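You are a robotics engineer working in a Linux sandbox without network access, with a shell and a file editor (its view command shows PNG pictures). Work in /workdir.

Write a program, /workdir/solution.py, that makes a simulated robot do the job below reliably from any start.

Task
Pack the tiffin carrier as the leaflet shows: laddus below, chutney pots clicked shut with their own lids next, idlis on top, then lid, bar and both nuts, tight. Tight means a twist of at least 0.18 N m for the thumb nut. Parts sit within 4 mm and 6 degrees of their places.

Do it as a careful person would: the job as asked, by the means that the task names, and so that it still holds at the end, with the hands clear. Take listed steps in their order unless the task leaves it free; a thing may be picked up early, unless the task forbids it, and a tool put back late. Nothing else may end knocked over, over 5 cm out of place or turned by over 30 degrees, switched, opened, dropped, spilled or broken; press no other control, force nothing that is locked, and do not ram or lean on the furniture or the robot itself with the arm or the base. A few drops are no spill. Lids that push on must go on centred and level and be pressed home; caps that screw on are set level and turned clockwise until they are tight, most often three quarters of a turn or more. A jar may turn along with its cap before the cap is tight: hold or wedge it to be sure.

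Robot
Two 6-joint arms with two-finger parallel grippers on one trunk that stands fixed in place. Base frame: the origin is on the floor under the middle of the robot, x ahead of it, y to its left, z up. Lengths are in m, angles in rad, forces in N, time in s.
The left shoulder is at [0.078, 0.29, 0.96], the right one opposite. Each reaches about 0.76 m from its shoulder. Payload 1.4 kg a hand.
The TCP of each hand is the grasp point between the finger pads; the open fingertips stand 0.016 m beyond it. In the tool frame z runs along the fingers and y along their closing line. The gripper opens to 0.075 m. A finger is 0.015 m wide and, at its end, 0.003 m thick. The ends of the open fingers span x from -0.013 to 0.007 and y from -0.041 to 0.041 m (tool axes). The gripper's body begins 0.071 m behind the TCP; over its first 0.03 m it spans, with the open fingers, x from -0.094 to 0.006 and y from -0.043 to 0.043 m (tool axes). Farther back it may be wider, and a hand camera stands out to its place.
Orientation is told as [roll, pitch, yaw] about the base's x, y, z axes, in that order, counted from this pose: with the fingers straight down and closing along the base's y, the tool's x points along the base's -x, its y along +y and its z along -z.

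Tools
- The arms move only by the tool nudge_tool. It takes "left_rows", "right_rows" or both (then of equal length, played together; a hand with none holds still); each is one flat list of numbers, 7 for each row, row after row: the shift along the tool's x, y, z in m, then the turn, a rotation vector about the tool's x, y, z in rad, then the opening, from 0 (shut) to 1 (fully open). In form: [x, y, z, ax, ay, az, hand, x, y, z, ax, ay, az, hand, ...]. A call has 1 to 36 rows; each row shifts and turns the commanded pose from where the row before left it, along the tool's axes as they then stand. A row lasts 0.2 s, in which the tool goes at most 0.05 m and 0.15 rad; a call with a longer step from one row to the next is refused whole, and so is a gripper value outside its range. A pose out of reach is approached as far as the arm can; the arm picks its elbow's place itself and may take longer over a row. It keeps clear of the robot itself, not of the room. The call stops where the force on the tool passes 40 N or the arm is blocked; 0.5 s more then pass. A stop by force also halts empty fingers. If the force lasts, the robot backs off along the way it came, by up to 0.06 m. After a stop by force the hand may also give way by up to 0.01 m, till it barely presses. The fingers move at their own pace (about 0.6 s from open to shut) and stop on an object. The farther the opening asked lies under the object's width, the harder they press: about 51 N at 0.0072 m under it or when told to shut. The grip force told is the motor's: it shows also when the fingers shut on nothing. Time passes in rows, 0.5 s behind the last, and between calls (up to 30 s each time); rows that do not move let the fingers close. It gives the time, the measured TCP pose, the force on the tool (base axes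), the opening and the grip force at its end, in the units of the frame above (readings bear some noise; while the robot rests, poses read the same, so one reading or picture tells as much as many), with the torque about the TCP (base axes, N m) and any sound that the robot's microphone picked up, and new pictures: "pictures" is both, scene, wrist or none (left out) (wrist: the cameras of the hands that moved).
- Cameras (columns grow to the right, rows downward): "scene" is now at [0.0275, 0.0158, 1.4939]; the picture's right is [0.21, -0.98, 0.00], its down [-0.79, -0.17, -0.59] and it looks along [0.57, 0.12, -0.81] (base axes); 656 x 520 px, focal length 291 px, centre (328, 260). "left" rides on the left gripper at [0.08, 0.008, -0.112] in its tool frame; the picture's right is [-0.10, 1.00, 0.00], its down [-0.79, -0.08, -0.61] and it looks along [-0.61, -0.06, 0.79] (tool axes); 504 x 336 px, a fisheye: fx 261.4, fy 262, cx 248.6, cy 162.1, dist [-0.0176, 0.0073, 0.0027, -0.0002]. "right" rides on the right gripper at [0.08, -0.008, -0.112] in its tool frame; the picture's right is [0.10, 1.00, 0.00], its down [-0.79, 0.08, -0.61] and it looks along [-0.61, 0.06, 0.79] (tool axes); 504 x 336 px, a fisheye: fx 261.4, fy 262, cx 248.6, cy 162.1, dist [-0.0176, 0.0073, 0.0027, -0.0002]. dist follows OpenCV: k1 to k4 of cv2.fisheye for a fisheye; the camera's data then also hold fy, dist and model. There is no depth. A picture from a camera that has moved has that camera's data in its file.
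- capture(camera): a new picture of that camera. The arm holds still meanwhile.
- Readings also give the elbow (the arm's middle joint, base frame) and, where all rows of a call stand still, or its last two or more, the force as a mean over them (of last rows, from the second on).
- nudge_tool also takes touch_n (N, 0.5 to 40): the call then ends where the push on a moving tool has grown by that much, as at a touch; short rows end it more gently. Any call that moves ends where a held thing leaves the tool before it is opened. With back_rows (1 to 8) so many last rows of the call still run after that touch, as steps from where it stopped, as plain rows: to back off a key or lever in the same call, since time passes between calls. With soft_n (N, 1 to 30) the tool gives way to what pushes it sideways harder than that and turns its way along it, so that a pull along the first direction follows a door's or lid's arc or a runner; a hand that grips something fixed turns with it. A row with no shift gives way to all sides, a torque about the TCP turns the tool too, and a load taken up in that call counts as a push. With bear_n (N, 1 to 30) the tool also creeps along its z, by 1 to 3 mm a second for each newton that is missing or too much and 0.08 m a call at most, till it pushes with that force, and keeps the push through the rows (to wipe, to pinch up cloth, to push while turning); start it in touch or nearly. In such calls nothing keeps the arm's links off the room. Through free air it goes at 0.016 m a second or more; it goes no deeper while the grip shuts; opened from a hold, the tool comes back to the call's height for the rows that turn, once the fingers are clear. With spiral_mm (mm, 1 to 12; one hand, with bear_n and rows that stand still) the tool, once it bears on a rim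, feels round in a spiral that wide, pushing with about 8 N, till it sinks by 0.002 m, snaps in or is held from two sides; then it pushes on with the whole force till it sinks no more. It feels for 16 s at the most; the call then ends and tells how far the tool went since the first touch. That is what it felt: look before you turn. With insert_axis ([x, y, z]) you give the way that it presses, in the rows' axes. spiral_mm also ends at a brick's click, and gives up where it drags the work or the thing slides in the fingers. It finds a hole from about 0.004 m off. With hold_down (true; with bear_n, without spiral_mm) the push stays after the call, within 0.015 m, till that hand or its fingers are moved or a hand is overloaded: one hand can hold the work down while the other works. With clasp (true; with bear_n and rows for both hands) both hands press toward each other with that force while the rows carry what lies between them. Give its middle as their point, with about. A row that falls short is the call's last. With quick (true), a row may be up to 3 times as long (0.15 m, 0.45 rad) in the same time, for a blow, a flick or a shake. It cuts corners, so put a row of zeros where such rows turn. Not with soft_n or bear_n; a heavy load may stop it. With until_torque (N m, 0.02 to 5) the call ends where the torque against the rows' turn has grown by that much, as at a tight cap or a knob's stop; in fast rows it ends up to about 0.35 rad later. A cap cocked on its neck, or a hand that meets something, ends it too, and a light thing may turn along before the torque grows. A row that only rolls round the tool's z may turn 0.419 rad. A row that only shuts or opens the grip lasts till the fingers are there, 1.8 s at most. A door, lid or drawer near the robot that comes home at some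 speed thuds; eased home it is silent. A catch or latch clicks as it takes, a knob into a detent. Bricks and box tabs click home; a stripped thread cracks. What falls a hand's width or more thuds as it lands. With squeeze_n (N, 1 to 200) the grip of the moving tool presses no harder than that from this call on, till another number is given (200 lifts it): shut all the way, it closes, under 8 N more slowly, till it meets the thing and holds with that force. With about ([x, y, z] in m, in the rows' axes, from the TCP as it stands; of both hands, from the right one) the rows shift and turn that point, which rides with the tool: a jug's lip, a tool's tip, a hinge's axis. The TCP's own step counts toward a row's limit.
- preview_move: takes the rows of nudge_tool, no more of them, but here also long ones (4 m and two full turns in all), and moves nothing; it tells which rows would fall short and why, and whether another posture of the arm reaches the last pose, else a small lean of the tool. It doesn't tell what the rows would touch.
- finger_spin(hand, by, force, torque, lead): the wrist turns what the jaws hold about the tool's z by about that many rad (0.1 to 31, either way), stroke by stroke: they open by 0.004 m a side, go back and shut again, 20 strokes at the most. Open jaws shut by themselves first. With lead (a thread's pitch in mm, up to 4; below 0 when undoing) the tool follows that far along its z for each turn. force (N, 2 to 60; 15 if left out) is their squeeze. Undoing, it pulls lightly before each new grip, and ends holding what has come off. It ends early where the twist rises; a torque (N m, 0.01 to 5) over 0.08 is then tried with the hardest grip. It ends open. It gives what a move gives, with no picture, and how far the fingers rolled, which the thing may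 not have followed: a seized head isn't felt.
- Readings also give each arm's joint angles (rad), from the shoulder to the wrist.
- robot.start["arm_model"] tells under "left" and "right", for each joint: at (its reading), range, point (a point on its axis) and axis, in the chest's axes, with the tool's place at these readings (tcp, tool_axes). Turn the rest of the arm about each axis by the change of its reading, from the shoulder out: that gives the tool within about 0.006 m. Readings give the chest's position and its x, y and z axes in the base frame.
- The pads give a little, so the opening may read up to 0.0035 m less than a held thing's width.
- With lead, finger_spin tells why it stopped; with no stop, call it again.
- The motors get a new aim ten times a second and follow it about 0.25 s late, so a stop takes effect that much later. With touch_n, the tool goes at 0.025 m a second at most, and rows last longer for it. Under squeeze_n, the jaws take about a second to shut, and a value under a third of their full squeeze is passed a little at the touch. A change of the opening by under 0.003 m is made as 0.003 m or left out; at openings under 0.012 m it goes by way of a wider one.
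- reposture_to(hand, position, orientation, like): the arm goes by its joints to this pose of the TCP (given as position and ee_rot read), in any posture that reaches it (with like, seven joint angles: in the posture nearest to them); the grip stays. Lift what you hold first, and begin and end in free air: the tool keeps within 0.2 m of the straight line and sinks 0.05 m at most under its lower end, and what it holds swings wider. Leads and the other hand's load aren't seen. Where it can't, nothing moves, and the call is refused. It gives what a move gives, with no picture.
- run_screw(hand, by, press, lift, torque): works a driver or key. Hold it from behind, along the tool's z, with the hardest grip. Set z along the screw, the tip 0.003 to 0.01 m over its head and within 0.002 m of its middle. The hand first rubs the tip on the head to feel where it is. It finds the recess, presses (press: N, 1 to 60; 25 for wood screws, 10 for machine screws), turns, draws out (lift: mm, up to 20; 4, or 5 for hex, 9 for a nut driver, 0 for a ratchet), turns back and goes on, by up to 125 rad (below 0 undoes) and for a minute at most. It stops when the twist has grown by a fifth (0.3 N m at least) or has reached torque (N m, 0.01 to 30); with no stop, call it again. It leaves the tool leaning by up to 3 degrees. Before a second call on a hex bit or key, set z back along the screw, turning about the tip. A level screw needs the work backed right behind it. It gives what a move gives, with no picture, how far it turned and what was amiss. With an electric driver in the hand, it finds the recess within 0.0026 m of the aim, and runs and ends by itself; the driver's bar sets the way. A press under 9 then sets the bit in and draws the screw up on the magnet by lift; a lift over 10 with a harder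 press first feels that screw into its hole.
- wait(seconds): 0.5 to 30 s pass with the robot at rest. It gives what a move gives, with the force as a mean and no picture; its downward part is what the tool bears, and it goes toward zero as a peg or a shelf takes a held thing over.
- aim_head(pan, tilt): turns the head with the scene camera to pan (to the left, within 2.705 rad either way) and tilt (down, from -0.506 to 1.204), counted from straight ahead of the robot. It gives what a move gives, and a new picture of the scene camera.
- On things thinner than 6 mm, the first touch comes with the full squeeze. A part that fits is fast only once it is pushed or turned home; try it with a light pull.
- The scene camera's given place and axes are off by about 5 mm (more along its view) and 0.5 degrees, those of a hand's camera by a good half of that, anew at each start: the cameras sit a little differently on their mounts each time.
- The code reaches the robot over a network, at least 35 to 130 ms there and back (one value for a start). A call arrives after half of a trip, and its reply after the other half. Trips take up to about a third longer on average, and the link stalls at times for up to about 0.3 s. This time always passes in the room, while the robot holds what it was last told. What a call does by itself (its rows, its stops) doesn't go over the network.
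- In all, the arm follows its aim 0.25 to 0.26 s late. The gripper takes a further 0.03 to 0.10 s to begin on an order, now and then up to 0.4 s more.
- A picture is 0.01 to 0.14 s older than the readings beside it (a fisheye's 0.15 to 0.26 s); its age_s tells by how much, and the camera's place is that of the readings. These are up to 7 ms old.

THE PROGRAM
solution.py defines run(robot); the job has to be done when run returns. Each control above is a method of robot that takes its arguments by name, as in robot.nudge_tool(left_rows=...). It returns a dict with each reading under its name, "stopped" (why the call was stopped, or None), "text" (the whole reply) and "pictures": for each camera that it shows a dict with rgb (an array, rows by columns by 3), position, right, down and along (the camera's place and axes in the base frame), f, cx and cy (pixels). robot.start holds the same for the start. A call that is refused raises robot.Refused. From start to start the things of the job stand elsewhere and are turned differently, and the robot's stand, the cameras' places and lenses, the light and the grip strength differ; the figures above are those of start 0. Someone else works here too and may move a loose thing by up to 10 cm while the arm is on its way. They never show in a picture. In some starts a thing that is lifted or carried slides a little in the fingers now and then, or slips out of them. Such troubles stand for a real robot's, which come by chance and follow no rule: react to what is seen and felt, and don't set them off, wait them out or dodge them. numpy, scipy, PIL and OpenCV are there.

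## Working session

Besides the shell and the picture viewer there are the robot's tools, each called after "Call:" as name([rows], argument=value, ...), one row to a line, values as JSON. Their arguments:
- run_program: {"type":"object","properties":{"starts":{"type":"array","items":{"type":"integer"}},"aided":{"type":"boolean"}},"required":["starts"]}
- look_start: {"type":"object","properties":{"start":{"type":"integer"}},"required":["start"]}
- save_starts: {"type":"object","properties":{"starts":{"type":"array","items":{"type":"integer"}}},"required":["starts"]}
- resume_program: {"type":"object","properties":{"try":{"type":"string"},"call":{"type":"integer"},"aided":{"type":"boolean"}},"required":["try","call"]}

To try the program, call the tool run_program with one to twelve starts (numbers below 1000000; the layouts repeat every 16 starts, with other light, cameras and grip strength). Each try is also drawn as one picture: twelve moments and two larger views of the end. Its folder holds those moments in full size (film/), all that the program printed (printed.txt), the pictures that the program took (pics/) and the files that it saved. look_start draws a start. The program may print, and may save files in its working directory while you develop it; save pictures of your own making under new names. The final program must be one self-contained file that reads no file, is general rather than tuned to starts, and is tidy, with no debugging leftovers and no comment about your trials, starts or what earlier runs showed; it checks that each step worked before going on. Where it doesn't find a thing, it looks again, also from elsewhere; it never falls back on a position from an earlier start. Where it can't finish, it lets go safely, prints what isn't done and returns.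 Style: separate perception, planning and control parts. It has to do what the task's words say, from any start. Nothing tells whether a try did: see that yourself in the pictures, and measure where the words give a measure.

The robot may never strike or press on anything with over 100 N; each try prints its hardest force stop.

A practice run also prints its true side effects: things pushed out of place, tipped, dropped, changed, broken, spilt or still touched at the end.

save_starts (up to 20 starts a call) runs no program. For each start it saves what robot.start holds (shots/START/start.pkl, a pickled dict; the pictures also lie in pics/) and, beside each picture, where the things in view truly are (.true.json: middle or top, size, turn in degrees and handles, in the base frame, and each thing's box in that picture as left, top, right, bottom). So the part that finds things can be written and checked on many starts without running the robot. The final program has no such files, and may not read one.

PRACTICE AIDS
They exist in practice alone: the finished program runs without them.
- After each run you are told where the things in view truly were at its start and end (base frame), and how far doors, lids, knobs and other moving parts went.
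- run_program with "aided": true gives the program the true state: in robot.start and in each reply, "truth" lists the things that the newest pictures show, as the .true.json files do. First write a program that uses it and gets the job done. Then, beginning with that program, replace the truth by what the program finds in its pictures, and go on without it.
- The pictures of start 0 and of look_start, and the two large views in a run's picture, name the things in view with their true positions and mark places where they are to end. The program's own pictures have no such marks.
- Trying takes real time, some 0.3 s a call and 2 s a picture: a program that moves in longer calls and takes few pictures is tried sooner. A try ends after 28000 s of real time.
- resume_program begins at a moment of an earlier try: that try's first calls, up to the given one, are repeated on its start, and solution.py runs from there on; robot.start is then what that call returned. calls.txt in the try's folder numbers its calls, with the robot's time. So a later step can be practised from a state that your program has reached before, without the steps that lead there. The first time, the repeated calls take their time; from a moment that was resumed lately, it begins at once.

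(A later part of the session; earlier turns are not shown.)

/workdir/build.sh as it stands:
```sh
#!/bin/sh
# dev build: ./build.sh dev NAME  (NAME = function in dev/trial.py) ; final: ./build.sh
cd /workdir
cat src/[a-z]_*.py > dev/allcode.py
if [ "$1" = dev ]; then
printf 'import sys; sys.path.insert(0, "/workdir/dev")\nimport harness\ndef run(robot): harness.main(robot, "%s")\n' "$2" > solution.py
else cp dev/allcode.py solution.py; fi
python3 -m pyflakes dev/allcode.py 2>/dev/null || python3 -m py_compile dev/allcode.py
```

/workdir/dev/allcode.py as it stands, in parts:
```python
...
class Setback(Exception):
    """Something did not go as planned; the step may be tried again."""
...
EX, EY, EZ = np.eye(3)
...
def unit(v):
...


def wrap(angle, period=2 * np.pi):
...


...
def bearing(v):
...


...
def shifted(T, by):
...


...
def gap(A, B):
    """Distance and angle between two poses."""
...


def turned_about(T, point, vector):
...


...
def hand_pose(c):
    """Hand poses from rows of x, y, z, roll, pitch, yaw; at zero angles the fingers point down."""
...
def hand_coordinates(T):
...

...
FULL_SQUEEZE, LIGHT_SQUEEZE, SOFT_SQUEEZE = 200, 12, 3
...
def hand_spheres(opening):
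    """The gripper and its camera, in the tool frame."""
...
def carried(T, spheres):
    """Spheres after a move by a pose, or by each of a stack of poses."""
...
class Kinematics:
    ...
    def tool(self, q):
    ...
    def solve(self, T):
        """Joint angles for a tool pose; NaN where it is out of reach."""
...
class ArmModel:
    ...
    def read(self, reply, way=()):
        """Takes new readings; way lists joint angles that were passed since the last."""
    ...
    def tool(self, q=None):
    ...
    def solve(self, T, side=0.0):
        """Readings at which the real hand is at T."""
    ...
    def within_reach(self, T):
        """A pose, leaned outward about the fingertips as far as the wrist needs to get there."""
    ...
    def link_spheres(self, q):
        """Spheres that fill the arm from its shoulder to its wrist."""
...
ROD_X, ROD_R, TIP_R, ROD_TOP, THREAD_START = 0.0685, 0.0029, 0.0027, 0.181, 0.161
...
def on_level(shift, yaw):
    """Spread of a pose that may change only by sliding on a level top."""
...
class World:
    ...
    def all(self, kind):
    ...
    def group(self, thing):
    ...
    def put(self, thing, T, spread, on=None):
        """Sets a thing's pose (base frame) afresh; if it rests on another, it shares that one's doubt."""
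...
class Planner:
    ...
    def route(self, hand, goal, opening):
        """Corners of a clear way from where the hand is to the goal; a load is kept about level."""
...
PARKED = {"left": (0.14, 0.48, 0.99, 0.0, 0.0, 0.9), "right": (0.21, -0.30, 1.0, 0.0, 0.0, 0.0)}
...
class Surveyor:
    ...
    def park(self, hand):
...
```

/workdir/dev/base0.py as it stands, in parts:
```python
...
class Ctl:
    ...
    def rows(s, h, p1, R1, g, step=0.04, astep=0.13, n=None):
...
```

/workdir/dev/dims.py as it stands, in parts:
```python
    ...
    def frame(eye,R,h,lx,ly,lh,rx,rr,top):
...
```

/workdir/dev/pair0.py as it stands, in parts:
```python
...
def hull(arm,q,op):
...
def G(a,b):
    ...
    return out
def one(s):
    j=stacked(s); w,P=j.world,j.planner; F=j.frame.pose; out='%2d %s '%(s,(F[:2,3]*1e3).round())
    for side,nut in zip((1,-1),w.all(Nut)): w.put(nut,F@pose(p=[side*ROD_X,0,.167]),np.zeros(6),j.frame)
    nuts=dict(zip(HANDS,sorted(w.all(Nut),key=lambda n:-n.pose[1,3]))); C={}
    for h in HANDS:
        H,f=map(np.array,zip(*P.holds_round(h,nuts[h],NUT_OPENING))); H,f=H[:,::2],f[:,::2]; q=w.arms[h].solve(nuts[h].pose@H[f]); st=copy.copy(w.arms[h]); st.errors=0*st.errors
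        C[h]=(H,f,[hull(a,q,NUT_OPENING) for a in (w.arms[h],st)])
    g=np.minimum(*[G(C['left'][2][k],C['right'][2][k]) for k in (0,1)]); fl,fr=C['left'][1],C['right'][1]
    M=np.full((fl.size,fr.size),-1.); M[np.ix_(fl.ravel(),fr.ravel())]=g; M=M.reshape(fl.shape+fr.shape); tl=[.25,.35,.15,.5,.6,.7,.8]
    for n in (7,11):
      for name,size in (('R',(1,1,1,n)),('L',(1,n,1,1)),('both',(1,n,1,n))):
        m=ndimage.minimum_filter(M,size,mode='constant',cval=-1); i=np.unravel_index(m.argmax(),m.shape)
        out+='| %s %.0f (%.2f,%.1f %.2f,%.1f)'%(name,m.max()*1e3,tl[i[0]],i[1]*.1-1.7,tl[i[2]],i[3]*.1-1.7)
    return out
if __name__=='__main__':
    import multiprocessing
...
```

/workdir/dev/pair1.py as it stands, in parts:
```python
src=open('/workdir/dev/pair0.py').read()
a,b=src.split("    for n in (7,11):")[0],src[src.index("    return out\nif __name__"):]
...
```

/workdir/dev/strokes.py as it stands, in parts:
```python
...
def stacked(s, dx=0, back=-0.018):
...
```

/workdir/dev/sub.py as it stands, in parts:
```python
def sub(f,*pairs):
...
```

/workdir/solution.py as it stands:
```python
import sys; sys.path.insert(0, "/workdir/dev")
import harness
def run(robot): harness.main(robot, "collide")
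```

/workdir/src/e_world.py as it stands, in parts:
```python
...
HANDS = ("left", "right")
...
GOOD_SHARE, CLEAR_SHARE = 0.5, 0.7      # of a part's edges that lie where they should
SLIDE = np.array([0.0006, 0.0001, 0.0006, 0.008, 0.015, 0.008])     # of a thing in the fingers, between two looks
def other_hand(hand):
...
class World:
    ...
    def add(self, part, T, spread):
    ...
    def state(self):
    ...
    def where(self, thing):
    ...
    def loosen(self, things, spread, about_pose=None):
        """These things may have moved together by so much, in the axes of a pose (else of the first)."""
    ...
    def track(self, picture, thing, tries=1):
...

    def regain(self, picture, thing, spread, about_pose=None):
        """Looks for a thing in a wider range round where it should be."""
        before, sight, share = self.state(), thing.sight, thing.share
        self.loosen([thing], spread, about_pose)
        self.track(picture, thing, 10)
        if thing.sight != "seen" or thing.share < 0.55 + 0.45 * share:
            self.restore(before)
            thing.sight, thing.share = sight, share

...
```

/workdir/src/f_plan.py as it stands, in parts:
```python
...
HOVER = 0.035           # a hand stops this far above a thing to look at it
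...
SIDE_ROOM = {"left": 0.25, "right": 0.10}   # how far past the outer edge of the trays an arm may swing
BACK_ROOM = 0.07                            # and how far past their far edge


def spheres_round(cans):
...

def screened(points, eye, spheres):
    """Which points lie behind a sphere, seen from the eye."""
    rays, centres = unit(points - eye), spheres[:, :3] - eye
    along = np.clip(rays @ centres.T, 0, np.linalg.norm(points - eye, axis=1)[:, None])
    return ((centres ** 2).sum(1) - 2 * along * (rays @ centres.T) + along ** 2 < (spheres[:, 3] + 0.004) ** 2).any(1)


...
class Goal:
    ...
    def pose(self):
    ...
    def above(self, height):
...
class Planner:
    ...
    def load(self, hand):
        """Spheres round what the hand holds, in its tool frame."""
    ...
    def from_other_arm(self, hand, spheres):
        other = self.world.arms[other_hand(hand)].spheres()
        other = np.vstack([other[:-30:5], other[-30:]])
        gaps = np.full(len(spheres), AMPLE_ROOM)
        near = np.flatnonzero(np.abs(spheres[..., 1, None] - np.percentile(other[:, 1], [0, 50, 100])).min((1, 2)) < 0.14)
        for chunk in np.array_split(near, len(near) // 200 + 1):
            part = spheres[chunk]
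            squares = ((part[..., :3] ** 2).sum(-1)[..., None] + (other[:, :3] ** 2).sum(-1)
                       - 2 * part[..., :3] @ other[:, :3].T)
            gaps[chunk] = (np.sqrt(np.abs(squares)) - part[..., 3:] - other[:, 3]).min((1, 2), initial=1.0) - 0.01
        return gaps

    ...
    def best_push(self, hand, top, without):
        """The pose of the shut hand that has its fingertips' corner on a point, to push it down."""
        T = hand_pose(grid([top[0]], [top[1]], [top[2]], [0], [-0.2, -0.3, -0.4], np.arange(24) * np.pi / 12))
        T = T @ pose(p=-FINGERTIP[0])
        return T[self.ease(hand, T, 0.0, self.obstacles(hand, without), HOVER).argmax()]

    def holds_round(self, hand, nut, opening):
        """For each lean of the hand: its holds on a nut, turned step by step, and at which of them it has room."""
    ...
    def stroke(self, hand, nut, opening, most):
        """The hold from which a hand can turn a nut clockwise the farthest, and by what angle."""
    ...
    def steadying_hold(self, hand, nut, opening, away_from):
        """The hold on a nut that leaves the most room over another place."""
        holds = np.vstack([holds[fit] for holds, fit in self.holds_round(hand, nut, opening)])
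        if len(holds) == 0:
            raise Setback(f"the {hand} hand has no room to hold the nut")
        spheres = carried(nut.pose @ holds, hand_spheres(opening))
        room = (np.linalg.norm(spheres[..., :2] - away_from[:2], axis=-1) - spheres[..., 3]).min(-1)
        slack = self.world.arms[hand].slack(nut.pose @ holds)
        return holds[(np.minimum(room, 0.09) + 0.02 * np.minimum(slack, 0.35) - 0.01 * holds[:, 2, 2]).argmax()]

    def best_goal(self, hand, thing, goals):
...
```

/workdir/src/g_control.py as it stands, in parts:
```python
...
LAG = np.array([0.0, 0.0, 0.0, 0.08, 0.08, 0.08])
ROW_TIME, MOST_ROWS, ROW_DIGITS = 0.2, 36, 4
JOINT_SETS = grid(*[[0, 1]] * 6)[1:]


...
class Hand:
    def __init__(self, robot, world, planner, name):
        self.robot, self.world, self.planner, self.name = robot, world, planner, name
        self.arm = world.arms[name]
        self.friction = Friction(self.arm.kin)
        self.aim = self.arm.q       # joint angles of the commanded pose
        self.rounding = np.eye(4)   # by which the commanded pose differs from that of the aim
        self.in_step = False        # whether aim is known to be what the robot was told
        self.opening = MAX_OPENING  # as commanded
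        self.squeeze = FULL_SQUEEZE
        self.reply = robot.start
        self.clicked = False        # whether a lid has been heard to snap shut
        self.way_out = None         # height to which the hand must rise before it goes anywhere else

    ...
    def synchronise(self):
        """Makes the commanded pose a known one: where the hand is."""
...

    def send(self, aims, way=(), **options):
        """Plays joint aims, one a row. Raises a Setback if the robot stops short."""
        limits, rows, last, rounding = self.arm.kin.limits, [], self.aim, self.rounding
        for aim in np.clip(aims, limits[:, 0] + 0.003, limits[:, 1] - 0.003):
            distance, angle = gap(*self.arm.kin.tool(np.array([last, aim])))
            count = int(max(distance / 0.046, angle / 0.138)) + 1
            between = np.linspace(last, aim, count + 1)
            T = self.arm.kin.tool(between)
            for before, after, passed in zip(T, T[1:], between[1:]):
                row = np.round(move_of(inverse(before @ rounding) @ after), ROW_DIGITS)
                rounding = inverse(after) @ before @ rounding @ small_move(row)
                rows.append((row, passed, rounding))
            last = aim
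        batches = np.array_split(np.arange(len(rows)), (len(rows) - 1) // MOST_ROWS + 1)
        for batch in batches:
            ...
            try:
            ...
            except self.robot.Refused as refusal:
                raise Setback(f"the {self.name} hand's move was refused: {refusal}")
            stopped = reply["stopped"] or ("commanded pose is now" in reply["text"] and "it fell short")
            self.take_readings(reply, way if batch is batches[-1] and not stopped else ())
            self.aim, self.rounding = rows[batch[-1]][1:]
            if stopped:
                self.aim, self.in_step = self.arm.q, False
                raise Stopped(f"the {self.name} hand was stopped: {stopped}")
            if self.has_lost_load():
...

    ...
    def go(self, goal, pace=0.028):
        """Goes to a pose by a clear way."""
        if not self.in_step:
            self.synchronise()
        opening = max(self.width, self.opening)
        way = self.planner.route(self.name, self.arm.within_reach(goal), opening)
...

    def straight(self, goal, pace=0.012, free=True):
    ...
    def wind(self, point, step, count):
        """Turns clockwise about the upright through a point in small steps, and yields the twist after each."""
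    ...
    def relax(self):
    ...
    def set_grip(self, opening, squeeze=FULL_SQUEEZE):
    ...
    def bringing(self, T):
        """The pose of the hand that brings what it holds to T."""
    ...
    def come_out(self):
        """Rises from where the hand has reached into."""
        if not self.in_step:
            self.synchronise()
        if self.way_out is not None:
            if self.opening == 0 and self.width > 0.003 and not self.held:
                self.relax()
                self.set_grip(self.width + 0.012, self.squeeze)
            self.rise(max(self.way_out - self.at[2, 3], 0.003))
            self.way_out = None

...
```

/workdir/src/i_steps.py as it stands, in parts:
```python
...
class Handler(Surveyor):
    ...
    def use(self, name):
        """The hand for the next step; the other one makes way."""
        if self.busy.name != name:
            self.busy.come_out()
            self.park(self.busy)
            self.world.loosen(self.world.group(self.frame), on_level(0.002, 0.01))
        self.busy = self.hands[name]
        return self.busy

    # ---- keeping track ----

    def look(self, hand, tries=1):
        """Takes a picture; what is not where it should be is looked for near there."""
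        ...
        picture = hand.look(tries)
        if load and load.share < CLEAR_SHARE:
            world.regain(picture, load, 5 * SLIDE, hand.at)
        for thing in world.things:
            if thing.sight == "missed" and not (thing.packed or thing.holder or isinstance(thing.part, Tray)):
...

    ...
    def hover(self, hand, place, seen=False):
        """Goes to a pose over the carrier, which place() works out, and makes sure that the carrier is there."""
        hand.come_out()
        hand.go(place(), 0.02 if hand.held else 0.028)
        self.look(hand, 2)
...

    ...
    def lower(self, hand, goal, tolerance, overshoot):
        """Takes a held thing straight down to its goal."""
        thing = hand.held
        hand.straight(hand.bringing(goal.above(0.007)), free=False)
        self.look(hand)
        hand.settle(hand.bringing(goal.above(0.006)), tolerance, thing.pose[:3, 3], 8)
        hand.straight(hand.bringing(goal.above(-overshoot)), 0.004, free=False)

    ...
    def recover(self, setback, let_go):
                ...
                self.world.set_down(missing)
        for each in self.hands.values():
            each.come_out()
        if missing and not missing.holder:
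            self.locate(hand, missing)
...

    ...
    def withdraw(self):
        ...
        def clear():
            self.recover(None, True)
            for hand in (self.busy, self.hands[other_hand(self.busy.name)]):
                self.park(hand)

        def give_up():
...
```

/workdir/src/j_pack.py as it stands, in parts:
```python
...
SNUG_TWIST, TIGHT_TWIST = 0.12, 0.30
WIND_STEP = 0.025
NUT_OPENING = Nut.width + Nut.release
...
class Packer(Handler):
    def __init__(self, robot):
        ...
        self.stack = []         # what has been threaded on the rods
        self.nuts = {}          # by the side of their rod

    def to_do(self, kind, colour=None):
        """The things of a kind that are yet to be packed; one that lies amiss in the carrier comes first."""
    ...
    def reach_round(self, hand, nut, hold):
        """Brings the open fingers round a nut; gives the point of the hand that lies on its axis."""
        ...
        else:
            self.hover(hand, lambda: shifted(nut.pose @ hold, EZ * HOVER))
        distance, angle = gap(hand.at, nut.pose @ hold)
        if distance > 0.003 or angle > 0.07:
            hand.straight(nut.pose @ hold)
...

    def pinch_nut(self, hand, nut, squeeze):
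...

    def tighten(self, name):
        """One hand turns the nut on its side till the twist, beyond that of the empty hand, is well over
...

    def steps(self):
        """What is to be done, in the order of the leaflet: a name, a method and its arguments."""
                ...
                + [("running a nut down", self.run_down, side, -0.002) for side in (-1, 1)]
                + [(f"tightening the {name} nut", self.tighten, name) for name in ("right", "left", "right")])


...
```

```bash
cd /workdir; export OMP_NUM_THREADS=1 OPENBLAS_NUM_THREADS=1; for s in runs/02[234]_start*; do awk '/STEP 26/{exit} /leant|blocked|passed its limit|out of reach/{print FILENAME, $0}' $s/log.txt | cut -c1-200; done; cp -r src /tmp/src_024; cat > /tmp/e1.py <<'E'
import sys; sys.path.insert(0,'/workdir/dev')
from sub import *
sub('g_control.py',
'''            distance, angle = gap(*self.arm.kin.tool(np.array([last, aim])))
            count = int(max(distance / 0.046, angle / 0.138)) + 1
            between = np.linspace(last, aim, count + 1)
            T = self.arm.kin.tool(between)
''','''            between = self.in_rows(last, aim)
            T = self.arm.kin.tool(between)
''',
'''    def send(self, aims, way=(), **options):''','''    def in_rows(self, first, last):
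        """Joint angles from the first to the last, with no more than a row's step from each to the next."""
        count = 1
        while True:
            between = np.linspace(first, last, count + 1)
            T = self.arm.kin.tool(between)
            excess = np.max([gap(*pair) for pair in zip(T, T[1:])] / ROW_STEP)
            if excess < 1:
                return between
            count = int(count * excess) + 1

    def send(self, aims, way=(), **options):''',
'''ROW_TIME, MOST_ROWS, ROW_DIGITS = 0.2, 36, 4
''','''ROW_TIME, MOST_ROWS, ROW_DIGITS = 0.2, 36, 4
ROW_STEP = np.array([0.046, 0.138])     # the longest shift and turn in one row
''',
'''                raise Setback(f"the {self.name} hand's move was refused: {refusal}")
            stopped = reply["stopped"] or ("commanded pose is now" in reply["text"] and "it fell short")
''','''                self.in_step = False
                raise Setback(f"the {self.name} hand's move was refused: {refusal}")
            short = "out of reach" in reply["text"] or "commanded pose is now" in reply["text"]
            stopped = reply["stopped"] or short and "it fell short"
''',
'''        """Goes to a pose by a clear way."""
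        if not self.in_step:
            self.synchronise()
''','''        """Goes to a pose by a clear way."""
        self.come_out()
''',
'''        """Rises from where the hand has reached into."""
        if not self.in_step:
            self.synchronise()
        if self.way_out is not None:
            if self.opening == 0 and self.width > 0.003 and not self.held:
                self.relax()
                self.set_grip(self.width + 0.012, self.squeeze)
            self.rise''','''        """Lets go of what the fingers pinch but are not to carry, and rises from where they have reached into."""
        if not self.in_step:
            self.synchronise()
        if self.pinching and not self.held:
            self.relax()
            self.set_grip(self.width + 0.012, self.squeeze)
        if self.way_out is not None:
            self.rise''',
'''        self.clicked = False        # whether''','''        self.pinching = False       # whether the fingers are shut on something
        self.clicked = False        # whether''',
'''            self.aim, self.rounding = rows[batch[-1]][1:]
''','''            self.aim, self.rounding = rows[batch[-1]][1:]
            self.pinching = self.opening == 0 and self.width > 0.003
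''')
sub('e_world.py',
'''    def regain(self, picture, thing, spread, about_pose=None):
        """Looks for a thing in a wider range round where it should be."""
        before, sight, share = self.state(), thing.sight, thing.share
        self.loosen([thing], spread, about_pose)
        self.track(picture, thing, 10)
        if thing.sight != "seen" or thing.share < 0.55 + 0.45 * share:
''','''    def regain(self, picture, thing, spread, about_pose=None, sinking=False):
        """Looks for a thing in a wider range round where it should be; if sinking, it can only be lower down."""
        before, sight, share, place = self.state(), thing.sight, thing.share, self.where(thing)
        self.loosen([thing], spread, about_pose)
        self.track(picture, thing, 10)
        x, y, z = (self.where(thing) - place)[:3, 3]
        if thing.sight != "seen" or thing.share < 0.55 + 0.45 * share or sinking and -z < max(np.hypot(x, y), 0.002):
''')
sub('i_steps.py',
'''        if load and load.share < CLEAR_SHARE:
            world.regain(picture, load, 5 * SLIDE, hand.at)
''','''        if load and load.share < CLEAR_SHARE and not load.covered:
            world.regain(picture, load, 5 * SLIDE, hand.at, sinking=load.part.hole is None)
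''',
'''        """Takes a held thing straight down to its goal."""
        thing = hand.held
        hand.straight(hand.bringing(goal.above(0.007)), free=False)
        self.look(hand)
''','''        """Takes a held thing straight down to its goal. In a tin, its mirror images would mislead the eye."""
        thing = hand.held
        hand.straight(hand.bringing(goal.above(0.007)), free=False)
        thing.covered = not thing.part.period
        self.look(hand)
        thing.covered = False
''',
'''            self.busy.come_out()
            self.park''','''            self.park''',
'''        hand.come_out()
        hand.go(place(), 0.02 if''','''        hand.go(place(), 0.02 if''',
'''        for each in self.hands.values():
            each.come_out()
''','''        for each in (hand, self.hands[other_hand(hand.name)]):
            each.come_out()
''')
sub('f_plan.py',
'''[-0.2, -0.3, -0.4], np.arange(24)''','''[-0.2, -0.3, -0.5, -0.6, -0.7], np.arange(24)''',
'''BACK_ROOM = 0.07                            # and how far past their far edge
''','''BACK_ROOM = 0.07                            # and how far past their far edge
ARM_BERTH, WRIST_BERTH = 0.02, 0.018        # the robot keeps its arms this far apart, and a wrist so much farther
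''',
'''def screened(points''','''def with_berth(spheres):
    """The spheres of an arm, which end with the three of its wrist, as the other arm must keep off them."""
    spheres = spheres.copy()
    spheres[..., -3:, 3] += WRIST_BERTH
    return spheres


def screened(points''',
'''        other = self.world.arms[other_hand(hand)].spheres()
        other = np.vstack([other[:-30:5], other[-30:]])
''','''        other = with_berth(self.world.arms[other_hand(hand)].spheres())
        spheres, other = with_berth(spheres), np.vstack([other[:-30:5], other[-30:]])
''',
'''        near = np.flatnonzero(np.abs(spheres[..., 1, None] - np.percentile(other[:, 1], [0, 50, 100])).min((1, 2)) < 0.14)
''','''        near = np.flatnonzero(np.abs(spheres[..., 1, None] - np.percentile(other[:, 1], [0, 50, 100])).min((1, 2)) < 0.18)
''',
'''.min((1, 2), initial=1.0) - 0.01
''','''.min((1, 2), initial=1.0) - ARM_BERTH
''',
'''        """The hold on a nut that leaves the most room over another place."""
        holds = np.vstack([holds[fit] for holds, fit in self.holds_round(hand, nut, opening)])
        if len(holds) == 0:
            raise Setback(f"the {hand} hand has no room to hold the nut")
        spheres = carried(nut.pose @ holds, hand_spheres(opening))
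        room = (np.linalg.norm(spheres[..., :2] - away_from[:2], axis=-1) - spheres[..., 3]).min(-1)
        slack = self.world.arms[hand].slack(nut.pose @ holds)
        return holds[(np.minimum(room, 0.09) + 0.02 * np.minimum(slack, 0.35) - 0.01 * holds[:, 2, 2]).argmax()]
''','''        """The hold on a nut that leaves the most room for the other arm, upright over another place."""
        holds = np.vstack([holds[fit] for holds, fit in self.holds_round(hand, nut, opening)])
        if len(holds) == 0:
            raise Setback(f"the {hand} hand has no room to hold the nut")
        arm, other = self.world.arms[hand], self.world.arms[other_hand(hand)]
        q = arm.solve(nut.pose @ holds)
        spheres = with_berth(np.concatenate([carried(nut.pose @ holds, hand_spheres(opening)), arm.link_spheres(q)], 1))
        offsets, along = (spheres[..., :3] - away_from) * [1, 1, 0], unit((other.kin.shoulder - away_from) * [1, 1, 0])
        offsets -= np.maximum(offsets @ along, 0)[..., None] * along
        widths = np.interp(spheres[..., 2] - away_from[2], [0.0, 0.06], [0.02, 0.07])
        room = (np.linalg.norm(offsets, axis=-1) - spheres[..., 3] - widths).min(-1)
        return holds[(room + 0.03 * np.minimum(arm.kin.slack(q), 0.35)).argmax()]
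''')
between('j_pack.py','''    def tighten(self, name):''','''    def steps(self):''','''    def steady(self, hand, nut, other_nut):
        """Holds the carrier by a nut, out of the way of the hand that is to turn the other nut."""
        hand.come_out()
        self.reach_round(hand, nut, self.planner.steadying_hold(hand.name, nut, NUT_OPENING, other_nut.pose[:3, 3]))
        self.pinch_nut(hand, nut, FULL_SQUEEZE)

    def tighten(self, name):
        """One hand turns the nut on its side till the twist, beyond that of the empty hand, is well over
        what is asked. The other hand holds the other nut, so that the carrier does not turn along."""
        nuts = dict(zip(HANDS, sorted(self.nuts.values(), key=lambda nut: -nut.pose[1, 3])))
        hand, nut, helper, turned = self.hands[name], nuts[name], self.hands[other_hand(name)], 0.0
        if not hand.pinching:
            self.use(name), self.use(helper.name)
        self.steady(helper, nuts[helper.name], nut)
        self.busy = hand
        hand.come_out()
        for _ in range(8):
            hold, angle = self.planner.stroke(name, nut, NUT_OPENING, 1.4)
            point = self.reach_round(hand, nut, hold)
            idle = np.mean(list(hand.wind(point, WIND_STEP, 6))[2:])
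            hand.relax()
            self.pinch_nut(hand, nut, FULL_SQUEEZE)
            twists = [0.0, 0.0]
            for twist in hand.wind(point, WIND_STEP, int(angle / WIND_STEP) - 6):
                twists, turned = twists + [twist - idle], turned + WIND_STEP
                print("twist %.2f %.2f" % (twist, idle), "%.3f" % hand_coordinates(hand.at)[5])
                if turned > 0.35:
                    self.tight.discard(helper.name)
                if np.median(twists[-3:]) > TIGHT_TWIST:
                    hand.relax()
                    self.tight.add(name)
                    return
        raise Setback("the nut does not get tight")

    def tighten_nuts(self):
        """Tightens the nuts in turn: one that has gone far may have eased the other."""
        for name in ("right", "left") * 4:
            if name not in self.tight:
                self.tighten(name)
        if len(self.tight) < 2:
            raise Setback("the nuts do not stay tight")

''')
sub('j_pack.py',
'''                + [(f"tightening the {name} nut", self.tighten, name) for name in ("right", "left", "right")])''',
'''                + [("tightening the nuts", self.tighten_nuts)])''',
'''        self.nuts = {}          # by the side of their rod
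''','''        self.nuts = {}          # by the side of their rod
        self.tight = set()      # the hands whose nut has been felt to be tight
''',
'''        distance, angle = gap(hand.at, nut.pose @ hold)
''','''        hand.way_out = (nut.pose @ hold)[2, 3] + HOVER
        distance, angle = gap(hand.at, nut.pose @ hold)
''')
E
python3 /tmp/e1.py; ./build.sh dev steps; cat dev/sub.py
```

```text
def sub(f,*pairs):
    s=open('/workdir/src/'+f).read()
    for a,b in zip(pairs[::2],pairs[1::2]):
        assert a in s,(f,a); s=s.replace(a,b)
    open('/workdir/src/'+f,'w').write(s)
def between(f,a,b,new):
    s=open('/workdir/src/'+f).read(); i=s.index(a); k=s.index(b,i+1) if b else len(s)
    open('/workdir/src/'+f,'w').write(s[:i]+new+s[k:])
```

```bash
cd /workdir; export OMP_NUM_THREADS=1 OPENBLAS_NUM_THREADS=1; cat > /tmp/e2.py <<'E'
import sys; sys.path.insert(0,'/workdir/dev')
from sub import *
sub('j_pack.py',
'''        if not hand.pinching:
            self.use(name), self.use(helper.name)
        self.steady(helper, nuts[helper.name], nut)
        self.busy = hand
''','''        self.busy = helper
        self.steady(helper, nuts[helper.name], nut)
        self.busy = hand
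''',
'''        for name in ("right", "left") * 4:
''','''        self.park_both()
        for name in ("right", "left") * 4:
''',
'''        else:
            self.hover(hand, lambda: shifted(nut.pose @ hold, EZ * HOVER))
''','''        else:
            self.world.loosen(self.world.group(self.frame), on_level(0.002, 0.01))
            self.hover(hand, lambda: shifted(nut.pose @ hold, EZ * HOVER))
''')
sub('i_steps.py',
'''        for each in (hand, self.hands[other_hand(hand.name)]):
            each.come_out()
''','''        for each in self.both_hands():
            each.come_out()
''',
'''            for hand in (self.busy, self.hands[other_hand(self.busy.name)]):
                self.park(hand)
''','''            self.park_both()
''',
'''    # ---- keeping track ----
''','''    def both_hands(self):
        return self.busy, self.hands[other_hand(self.busy.name)]

    def park_both(self):
        for hand in self.both_hands():
            self.park(hand)

    # ---- keeping track ----
''')
E
python3 /tmp/e2.py; ./build.sh dev steps; cat > dev/pair2.py <<'E'
exec(open('/workdir/dev/pair0.py').read().split("def one(s):\n    j=stacked(s); w,P=j.world,j.planner; F=j.frame.pose; out='%2d %s '%(s,(F[:2,3]*1e3).round())")[0])
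def one(s):
    j=stacked(s); w,P=j.world,j.planner; F=j.frame.pose; out='%2d %s '%(s,(F[:2,3]*1e3).round())
    for side,nut in zip((1,-1),w.all(Nut)): w.put(nut,F@pose(p=[side*ROD_X,0,.167]),np.zeros(6),j.frame)
    nuts=dict(zip(HANDS,sorted(w.all(Nut),key=lambda n:-n.pose[1,3])))
    def at(h,T): w.arms[h].q=w.arms[h].solve(T); w.arms[h].opening=NUT_OPENING
    def go(h,T):
        way=P.route(h,w.arms[h].within_reach(shifted(T,EZ*HOVER)),NUT_OPENING); at(h,T); return len(way)
    def rel(h,T): c=hand_coordinates(T); return '%.2f,%.1f'%(-c[4],wrap(c[5]-bearing(T[:3,3]-w.arms[h].kin.shoulder)))
    def up(h): at(h,w.arms[h].within_reach(shifted(w.arms[h].tool(),EZ*HOVER)))
    try:
      for k,name in enumerate(('right','left','right')):
        o=other_hand(name); t=time.time()
        if k: up(o)
        T=nuts[o].pose@P.steadying_hold(o,nuts[o],NUT_OPENING,nuts[name].pose[:3,3]); n1=go(o,T)
        if k: up(name)
        hold,angle=P.stroke(name,nuts[name],NUT_OPENING,1.4); W=nuts[name].pose@hold; n2=go(name,W)
        Ws=np.array([shifted(turned_about(W,nuts[name].pose[:3,3],-EZ*a),EZ*z) for a in np.linspace(0,angle,15) for z in (0,HOVER)]); q=w.arms[name].solve(Ws); q=q[~np.isnan(q).any(1)]; g=[]
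        for nominal in (0,1):
            A,B=copy.copy(w.arms[name]),copy.copy(w.arms[o])
            if nominal: A.errors=0*A.errors; B.errors=0*B.errors
            g.append(G(hull(A,q,NUT_OPENING),hull(B,B.q[None],NUT_OPENING)).min())
        out+='| %s help %s work %s a%.2f g%.0f,%.0f n%d%d '%(name[0],rel(o,T),rel(name,W),angle,g[0]*1e3,g[1]*1e3,n1,n2)
        at(name,turned_about(W,nuts[name].pose[:3,3],-EZ*angle*.7))
      for h in ('right','left'): up(h); P.route(h,hand_pose(PARKED[h]),NUT_OPENING); at(h,hand_pose(PARKED[h]))
    except Setback as e: out+=str(e)
    return out
if __name__=='__main__':
    import multiprocessing
    for l in multiprocessing.Pool(2).imap(one,range(16)): print(l)
E
time python3 dev/pair2.py
```

```text
 0 [412. 100.] | r help 0.80,-0.4 work 0.70,0.7 a1.40 g41,43 n42 | l help 0.80,0.9 work 0.25,0.7 a1.40 g37,39 n22 | r help 0.80,-0.4 work 0.70,0.7 a1.40 g41,43 n22 
 1 [270.  64.] | r help 0.80,-0.1 work 0.25,1.1 a1.40 g43,45 n42 | l help 0.80,1.4 work 0.25,0.7 a1.40 g47,48 n24 | r help 0.80,-0.1 work 0.25,1.1 a1.40 g43,45 n22 
 2 [375. -20.] | r help 0.80,-0.2 work 0.25,1.1 a1.40 g54,56 n42 | l help 0.80,1.4 work 0.25,0.7 a1.40 g47,49 n22 | r help 0.80,-0.2 work 0.25,1.1 a1.40 g54,56 n22 
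 3 [356. -60.] | r help 0.80,-0.2 work 0.25,1.2 a1.40 g52,54 n42 | l help 0.80,1.4 work 0.25,0.7 a1.40 g46,48 n22 | r help 0.80,-0.2 work 0.25,1.2 a1.40 g52,54 n22 
 4 [369. -35.] | r help 0.80,-0.2 work 0.25,1.2 a1.40 g53,55 n42 | l help 0.80,1.4 work 0.25,0.7 a1.40 g47,49 n22 | r help 0.80,-0.2 work 0.25,1.2 a1.40 g53,55 n22 
 5 [370. -60.] | r help 0.80,-0.3 work 0.25,1.2 a1.40 g52,54 n42 | l help 0.80,1.4 work 0.25,0.7 a1.40 g46,49 n22 | r help 0.80,-0.3 work 0.25,1.2 a1.40 g52,54 n22 
 6 [419. -60.] | r help 0.80,-0.4 work 0.25,1.1 a1.40 g52,54 n42 | l help 0.80,1.4 work 0.25,0.8 a1.40 g49,51 n22 | r help 0.80,-0.4 work 0.25,1.1 a1.40 g52,54 n22 
 7 [370.  28.] | r help 0.80,-0.2 work 0.25,0.8 a1.40 g43,47 n42 | l help 0.80,1.4 work 0.25,0.7 a1.40 g47,49 n22 | r help 0.80,-0.2 work 0.25,0.8 a1.40 g43,47 n22 
 8 [385. -21.] | r help 0.80,-0.3 work 0.25,1.1 a1.40 g53,55 n42 | l help 0.80,1.4 work 0.25,0.7 a1.40 g47,49 n22 | r help 0.80,-0.3 work 0.25,1.1 a1.40 g53,55 n22 
 9 [311.  69.] | r help 0.80,0.1 work 0.25,0.9 a1.40 g55,57 n42 | l help 0.80,1.4 work 0.25,0.7 a1.40 g47,48 n24 | r help 0.80,0.1 work 0.25,0.9 a1.40 g55,57 n22 
10 [327.  25.] | r help 0.80,-0.1 work 0.25,1.1 a1.40 g52,54 n42 | l help 0.80,1.4 work 0.25,0.7 a1.40 g46,48 n22 | r help 0.80,-0.1 work 0.25,1.1 a1.40 g52,54 n22 
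11 [323.  69.] | r help 0.80,0.0 work 0.25,0.8 a1.40 g42,47 n42 | l help 0.80,1.4 work 0.25,0.7 a1.40 g47,49 n24 | r help 0.80,0.0 work 0.25,0.8 a1.40 g42,47 n22 
12 [366.  52.] | r help 0.80,-0.2 work 0.35,0.8 a1.40 g42,46 n42 | l help 0.80,1.3 work 0.25,0.7 a1.40 g45,47 n22 | r help 0.80,-0.2 work 0.35,0.8 a1.40 g42,46 n22 
13 [318. 118.] | r help 0.80,-0.1 work 0.50,0.8 a1.40 g46,49 n42 | l help 0.80,1.2 work 0.25,0.7 a1.40 g41,43 n24 | r help 0.80,-0.1 work 0.50,0.8 a1.40 g46,49 n22 
14 [307.  -7.] | r help 0.80,0.1 work 0.25,1.2 a1.40 g52,54 n42 | l help 0.80,1.4 work 0.25,0.7 a1.40 g46,48 n24 | r help 0.80,0.1 work 0.25,1.2 a1.40 g52,54 n22 
15 [299.  98.] | r help 0.80,0.0 work 0.35,0.8 a1.40 g49,53 n42 | l help 0.80,1.3 work 0.25,0.7 a1.40 g46,47 n24 | r help 0.80,0.0 work 0.35,0.8 a1.40 g49,53 n22 
real	0m15.259s
user	0m27.064s
sys	0m1.053s
```

```bash
cd /workdir; for s in runs/024_start*; do awk '/STEP 26/{exit} /STEP/{st=$0} /no clear way|not go|slipped|not to be seen|been moved|not sit|did not|not get|askew|shifted in|cannot reach|no room/{print FILENAME, st, "::", $0}' $s/log.txt | sed 's/runs.024_//; s/.log.txt//' | cut -c1-170; done; grep -B6 -A6 "no clear way" runs/024_start*/log.txt | grep -v pulse | cut -c1-200 | head -40
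```

```text
start10 [259] STEP 12 the red pot :: [270] the red pot slipped out of the right hand
start11 [239] STEP 11 the green pot :: [255] the green pot does not go all the way down
start12 [102] STEP 5 the bottom tin :: [109] the left hand finds no clear way
start12 [259] STEP 11 the green pot :: [277] the green pot does not go all the way down
start13 [77] STEP 5 the bottom tin :: [79] the divided tin has been moved
start14 [316] STEP 15 the top tin :: [324] the left hand finds no clear way
start16 [247] STEP 11 the green pot :: [262] the green pot does not go all the way down
start16 [247] STEP 11 the green pot :: [270] the green pot does not go all the way down
start22 [264] STEP 12 the red pot :: [280] the red pot does not go all the way down
start22 [264] STEP 12 the red pot :: [291] the red pot does not go all the way down
start22 [264] STEP 12 the red pot :: [327] the red pot does not go all the way down
start22 [264] STEP 12 the red pot :: [342] the red pot does not go all the way down
start22 [582] STEP 20 the lid :: [687] the lid does not go onto the rods
runs/024_start12/log.txt-[105]   move l 7 [440. 462. 788.] err [-0.1  0.6 -0.8] 0.2deg dq [ 0.  0.  4. -5.  3. -1.] bend 1.13 F [0.3, 0.5, -1.1] w 26.5
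runs/024_start12/log.txt-[106] look l cam 0.9mm 0.09deg tra:95 fra:85 pot:91 div:72 lid:100
runs/024_start12/log.txt-[108]   move l 7 [441. 462. 823.] err [1.6 1.  0.7] 0.5deg dq [-1. -2.  0. -6. -0. -0.] bend 1.08 F [0.2, -0.1, -1.5] w 4.1
runs/024_start12/log.txt-[109] look l cam 0.4mm 0.04deg tra:100 fra:88 div:94 pot:92 div:90(2.5,2.4) lid:100
runs/024_start12/log.txt:[109] the left hand finds no clear way
runs/024_start12/log.txt-[111]   move l 36 [292.  75. 950.] err [-2.8  2.8  1. ] 0.6deg dq [ 0. -8.  8.  8.  4.  4.] bend 1.22 F [-2.2, 2.4, -3.4] w 4.1
runs/024_start12/log.txt-[112] look l cam 0.3mm 0.17deg tra:100 fra:89 div:82 div:71(0.3,0.2)
runs/024_start12/log.txt-[113]   move l 12 [366. 112. 939.] err [0.9 0.  0.2] 0.4deg dq [-1. -4.  4. -7. -1. -4.] bend 1.05 F [-0.3, -0.2, -1.8] w 4.1
runs/024_start12/log.txt-[114] look l cam 0.3mm 0.04deg tra:100 fra:94 lad:88 div:88 div:77(0.7,0.2)
runs/024_start12/log.txt-[115]   move l 4 [365. 112. 932.] err [-0.3 -0.5  2.3] 0.4deg dq [-1. -4. -4.  5. -5. -1.] bend 1.09 F [-1.9, 0.5, -2.9] w 4.1
--
runs/024_start14/log.txt-[320]   move l 7 [383. 271. 788.] err [-0. -0. -1.] 0.4deg dq [ 2.  4. -1. -1.  2. -4.] bend 1.69 F [0.2, 0.4, 0.4] w 26.2
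runs/024_start14/log.txt-[321] look l cam 0.5mm 0.06deg tra:93 fra:82 idl:100 redC:96 greC:100 pot:70 div:77 lid:100
runs/024_start14/log.txt-[323]   move l 7 [384. 271. 822.] err [ 0.8 -0.1 -0.6] 0.1deg dq [-0.  5. -5.  1. -0.  0.] bend 1.63 F [-0.7, 0.6, -2.2] w 3.6
runs/024_start14/log.txt-[324] look l cam 0.1mm 0.03deg tra:100 fra:71 idl:100 redC:96 greC:96 pot:54 div:86(2.5,3.1) lid:100
runs/024_start14/log.txt:[324] the left hand finds no clear way
runs/024_start14/log.txt-[325]   move l 31 [269.  10. 947.] err [ 1.   0.7 -1.2] 0.3deg dq [-1.  0.  4. -4.  4. -4.] bend 1.12 F [0.7, 1.4, -2.1] w 3.6
runs/024_start14/log.txt-[326] look l cam 0.9mm 0.04deg tra:100 fra:100 redC:90 greC:80 pot:70 div:62(0.6,0.4)
runs/024_start14/log.txt-[327]   move l 14 [336.  50. 938.] err [-0.8  0.7 -0.3] 0.6deg dq [ 1.  1. -0.  4.  1. -7.] bend 1.04 F [2.4, -3.2, 0.6] w 3.6
runs/024_start14/log.txt-[328] look l cam 0.5mm 0.05deg tra:100 greC:60(2.4,0.0) pot:89(2.3,0.0) div:64(0.6,0.4)
```

```bash
cd /workdir; ./build.sh dev steps; awk '/STEP 20/{f=1} /STEP 21/{exit} f' runs/024_start22/log.txt | grep -v -E "pulse |settle|  move" | cut -c1-150 | head -75
```

```text
[582] STEP 20 the lid
[585] look l cam 0.5mm 0.11deg tra:99 fra:60(3.5,1.1) div!31(3.5,1.1) lid:93
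[590] look l cam 0.5mm 0.13deg tra:97 fra!31 lid:88
[593] look l cam 0.6mm 0.05deg tra:97 fra:50(2.0,0.2) lid:89(0.7,0.4)
[595] look l cam 0.6mm 0.06deg fra:60(3.2,3.3) idl:77(3.7,3.3) idl:81(5.1,3.3) bar:81 div:75(3.0,3.7) lid:57(0.2,0.3)
[597] look l cam 0.5mm 0.03deg tra:100 idl:54(1.7,1.1) bar:87 div:92(1.7,1.0) lid:73(0.3,0.2)
[599] look l cam 0.3mm 0.10deg tra:100 idl:78 bar:88 lid:75(0.7,0.2)
[609] look l cam 0.2mm 0.06deg tra:100 idl:92 bar:92 lid:70(0.2,0.3)
[610]   DIP lid [ 0.3 -0.1  0.2] frame unseen 0.00
[611] look l cam 0.4mm 0.06deg tra:100 bar:84 div:96 lid:73(0.2,0.5)
[614] look l cam 0.3mm 0.04deg idl:79 bar:82 div:96 lid:76(0.0,0.1)
[616] look l cam 0.3mm 0.01deg tra:100 idl:61 bar:92 lid:74(0.1,0.1)
[617]   DIP lid [-1.9  0.2  0.6] frame unseen 0.00
[618] look l cam 0.3mm 0.05deg bar:89 div:96 lid:69(0.1,0.1)
[621] look l cam 0.3mm 0.04deg tra:100 idl:70 bar:86 lid:68(0.2,0.2)
[625] look l cam 0.4mm 0.06deg idl:79 bar:90 lid:74(0.4,0.2)
[626]   DIP lid [2.9 0.9 0.8] frame unseen 0.00
[627] look l cam 0.2mm 0.05deg idl:57 bar:89 lid:70(0.2,0.5)
[630] look l cam 0.2mm 0.03deg idl:84 bar:84 div:100 lid:66(0.1,0.2)
[635] look l cam 0.3mm 0.05deg idl:70 bar:94 lid:70(0.1,0.5)
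[636]   DIP lid [ 2.2 -0.7  0.4] frame unseen 0.00
[637] look l cam 0.2mm 0.02deg idl:79 bar:81 lid:67(0.0,0.2)
[640] look l cam 0.6mm 0.06deg idl:57 bar:84 div:96 lid:75(0.4,0.2)
[643] look l cam 0.2mm 0.02deg idl:67 bar:82 lid:75(0.0,0.1)
[644]   DIP lid [-3.9  0.2  0.7] frame unseen 0.00
[645] look l cam 0.1mm 0.03deg idl:67 bar:72 div:90 lid:78(0.1,0.3)
[648] look l cam 0.4mm 0.03deg idl:58 bar:91 div:93 lid:75(0.2,0.1)
[651] look l cam 0.2mm 0.03deg idl:59 bar:80 div:100 lid:75(0.3,0.1)
[652]   DIP lid [-0.2  1.7  0.7] frame unseen 0.00
[653] look l cam 0.2mm 0.04deg idl:60 bar:75 div:100 lid:70(0.1,0.2)
[656] look l cam 0.4mm 0.07deg idl:60 bar:84 lid:75(0.1,0.2)
[657]   DIP lid [ 4.2 -0.3  0.7] frame unseen 0.00
[658] look l cam 0.3mm 0.01deg idl:80 bar:81 lid:71(0.1,0.3)
[661] look l cam 0.1mm 0.05deg idl:82 bar:84 lid:76(0.1,0.1)
[664] look l cam 0.6mm 0.01deg idl:65 bar:82 div:100 lid:75(0.1,0.1)
[667] look l cam 0.1mm 0.02deg idl:69 bar:80 lid:76(0.0,0.1)
[668]   DIP lid [-0.5 -1.6  0.8] frame unseen 0.00
[669] look l cam 0.2mm 0.03deg idl:64 bar:77 lid:75(0.1,0.2)
[672] look l cam 0.0mm 0.01deg idl:69(2.1,0.6) bar:82(3.0,0.5) div:96(1.9,0.6) lid:72(0.2,0.1)
[677] look l cam 0.2mm 0.02deg idl:73 bar:88 lid:79(0.1,0.1)
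[679] look l cam 0.1mm 0.01deg idl:67 bar:84 lid:76(0.2,0.1)
[680]   DIP lid [-1.8  2.   1.1] frame unseen 0.00
[681] look l cam 0.3mm 0.02deg idl:85 bar:69 lid:69(0.1,0.2)
[684] look l cam 0.1mm 0.02deg idl:58 bar:80 lid:73(0.2,0.2)
[685]   DIP lid [1.2 2.2 0.8] frame unseen 0.00
[686] look l cam 0.3mm 0.04deg idl:60 bar:73 div:93 lid:67(0.3,0.2)
[687] the lid does not go onto the rods
[690] look l cam 0.8mm 0.15deg fra:73(1.1,2.5) idl:67 idl:77(2.0,2.5) bar:78 div:88 lid:66(0.4,0.3)
[692] look l cam 0.3mm 0.08deg idl:75 bar:77 div:85 lid:76(0.4,0.1)
[694] look l cam 0.3mm 0.03deg idl:72 bar:87 div:100 lid:76(0.2,0.1)
[695]   DIP lid [ -0.7  -0.1 -10.8] frame unseen 0.00
[696] look l cam 0.4mm 0.06deg tra:100 bar:77 div:90 lid:77(0.3,0.3)
[698] look l cam 0.4mm 0.07deg tra:100 fra:77 bar:76 div:80 lid:67(0.2,0.4)
[703]   LEAVE lid [-0.8 -0.1  0.9 -2.5  4.8  0.5]
[707] look l cam 0.7mm 0.12deg tra:100 fra:73 bar:88 lid:97(1.6,1.2)
[707]   APPROVE lid [ -0.9  -1.5  -0.4   8.3  18.2 -10.7] 0.97
[707] CHECKPOINT 20
[707] TRUE frame [415. -71.] 124.0| tin(-1,-1,z9,y0) tin(-1,-1,z54,y0) tin(0,-1,z99,y0) lid(-1,-1,z144,y0) laddu(18,21,z11,t12) idli(22,22,z105) laddu
```

```bash
cd /workdir; awk '/STEP 12/{f=1} /STEP 13/{exit} f' runs/024_start10/log.txt | grep -v -E "pulse " | cut -c1-190 | head -40
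```

```text
[259] STEP 12 the red pot
[260]   move r 28 [ 496. -314.  808.] err [0.6 1.1 0.1] 0.2deg dq [ 2.  2. -4.  2. -2. -1.] bend 1.18 F [-0.4, -0.2, -0.6] w 54.6
[261] look r cam 1.0mm 0.07deg tra:92 idl:75 idl:100 idl:80 redC:100 greC:100 red:100 gre:85 bar:70 nut:94 nut:61
[261]   settle True 0 pulses [ 0.5 -1.3  0.  -4.3 -1.3 -3.7] -> [ 0.5 -1.3  0.  -4.3 -1.3 -3.7]
[262]   move r 7 [ 495. -314.  774.] err [-0.7  0.6 -0.6] 0.3deg dq [ 0.  2. -2.  4. -3. -1.] bend 1.22 F [0.6, -0.3, -0.7] w 54.6
[265]   settle True 3 pulses [ 0.7 -0.6 -0.4 -2.8 -4.3 -1.1] -> [-0.4 -0.  -0.4  5.3  0.1  2.4]
[266] look r cam 1.2mm 0.08deg tra:91 idl:83 idl:93 idl:74 redC:91 greC:96 red:93 nut:57 pot:76
[268]    >> nudge_tool stopped in row 9 (right hand): the held thing left the tool; the commanded pose is now the measured one ['stopped in row 9 (right hand): the held thing left the tool; 
[268] the right hand was stopped: stopped in row 9 (right hand): the held thing left the tool; the commanded pose is now the measured one
[270] the red pot slipped out of the right hand
[271]   move r 3 [ 497. -317.  814.] err [ 0.6 -0.3 -0.2] 0.1deg dq [-1.  1. -1. -2. -0.  0.] bend 1.16 F [-0.3, 0.2, 0.1] w 0.0
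[271]   LOCATE red pot
[272]   move r 21 [ 490. -326.  878.] err [-0.4 -0.2 -0.6] 0.4deg dq [ 1. -4.  9. -7.  3. -4.] bend 0.75 F [-2.4, 1.2, -1.3] w 0.0
[273] look r cam 0.7mm 0.04deg tra:100 idl:100 idl:100 idl:97 idl:100 redC:96 greC:87 red:95(3.2,0.0) bar:84 nut:100 nut:89
[274]   move r 24 [ 493. -313.  806.] err [-2.   1.  -2.5] 0.3deg dq [ 3.  1.  9. -6.  1.  4.] bend 1.22 F [-3.2, -0.2, -1.6] w 55.0
[275] look r cam 0.7mm 0.10deg tra:93 idl:97 idl:83 redC:100 greC:96 red:98 nut:91 nut:74
[275]   settle True 0 pulses [ 1.7 -1.6  0.   2.1 -3.6  0.2] -> [ 1.7 -1.6  0.   2.1 -3.6  0.2]
[276]   move r 7 [ 494. -314.  775.] err [-0.7 -0.3  0.3] 0.2deg dq [-2. -3.  3.  1. -3. -4.] bend 1.26 F [-2.1, 1.0, -1.5] w 55.0
[282]   settle True 6 pulses [ 0.8  0.4 -1.3 -3.  -1.2 -2.5] -> [ 0.6  0.2 -0.1  0.8 -2.8 -0.5]
[283] look r cam 0.4mm 0.10deg tra:97 idl:90 redC:65 greC:97 red:84 nut:83 nut:67
[285]   move r 7 [ 494. -314.  805.] err [-0.6 -0.  -1.2] 0.5deg dq [ 0.  7. -8.  9.  0. -1.] bend 1.21 F [1.8, 0.2, -1.0] w 41.8
[286] look r cam 0.4mm 0.03deg tra:91 idl:93 idl:87 redC:100 greC:100 red:97(0.3,0.3) nut:93 nut:72
[287]   move r 30 [335.  11. 883.] err [-1.7 -1.8 -2.1] 0.3deg dq [ 1. -2. 12. -4.  1.  1.] bend 1.18 F [-2.3, -3.1, -1.7] w 41.8
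[288] look r cam 0.7mm 0.06deg tra:100 fra:80 red:100(0.1,0.2) pot:96 lid:64
[289]   settle True 1 pulses [ 0.6  2.5  1.8  8.8 -8.  -0.9] -> [ 0.2  1.6  1.   6.2 -6.1 -0.9]
[290]   move r 9 [338.  14. 837.] err [1.1 1.3 0. ] 0.1deg dq [ -1.   7. -12.   6.  -1.   0.] bend 1.29 F [2.8, 3.9, -0.8] w 41.8
[291] look r cam 0.3mm 0.08deg tra:100 fra:72 gre:88(0.8,0.3) pot:88 lid:64
[292]   settle True 1 pulses [-0.9 -1.3 -1.2  2.  -1.6  0. ] -> [-0.5 -0.5  0.6  5.9 -4.6  1.1]
[293]   move r 4 [337.  13. 831.] err [0.6 0.3 3. ] 0.1deg dq [ -1.  -1. -12.  14.  -1.   1.] bend 1.30 F [0.9, 1.8, 1.3] w 41.8
[293]   LEAVE red pot [ 0.6 -0.1  1.   0.7  1.7 -1.3]
[296]   move r 10 [338.  13. 885.] err [ 0.8 -0.5  1.3] 0.2deg dq [-2. -3. -0.  1.  1. -4.] bend 1.18 F [-0.4, -0.3, -1.3] w 47.8
[297] look r cam 0.4mm 0.10deg tra:100 fra:82 red:96(1.0,0.1) gre:72(0.8,0.2) pot:96 lid:58
[297]   APPROVE red pot [ 0.3  0.2  0.9 -0.4  1.6  0. ] 0.96
[297] CHECKPOINT 12
[297] TRUE frame [312.  34.] -39.0| tin(1,1,z9,y0) tin(1,1,z54,y0) laddu(-20,-23,z14,t1) laddu(-24,22,z13,t5) laddu(24,22,z14,t3) laddu(24,-23,z15,t1) pot(-26,-1,z60) pot(28,1,z60)
```

```bash
cd /workdir; for s in runs/02[34]_start*; do awk -v n=$s '/STEP/{if(c)printf "%s:%d ", k, c; c=0; k=$3} /DIP/{c++} END{if(c)printf "%s:%d ", k, c; print " " n}' $s/log.txt; done
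```

```text
 runs/023_start0
 runs/023_start1
 runs/023_start4
 runs/023_start6
 runs/023_start7
 runs/023_start9
5:1 10:1 13:1 14:1 15:1 20:1 21:1 22:1 23:1  runs/024_start10
5:1 10:2 13:1 14:1 15:1 20:1 21:1 22:1 23:2  runs/024_start11
5:1 10:1 13:1 14:1 15:8 20:1 21:1 22:1 23:1  runs/024_start12
5:1 10:1 13:1 14:1 15:1 20:1 21:1 22:1 23:4  runs/024_start13
5:1 10:1 13:1 14:1 15:1 20:1 21:1 22:1 23:1  runs/024_start14
5:1 10:1 13:1 14:1 15:1 20:1 21:1 22:3 23:1  runs/024_start15
5:1 10:1 13:1 14:1 15:1 20:1 21:1 22:1 23:1  runs/024_start16
5:1 10:1 13:1 14:1 15:1 20:11 21:1 22:1 23:3  runs/024_start22
```

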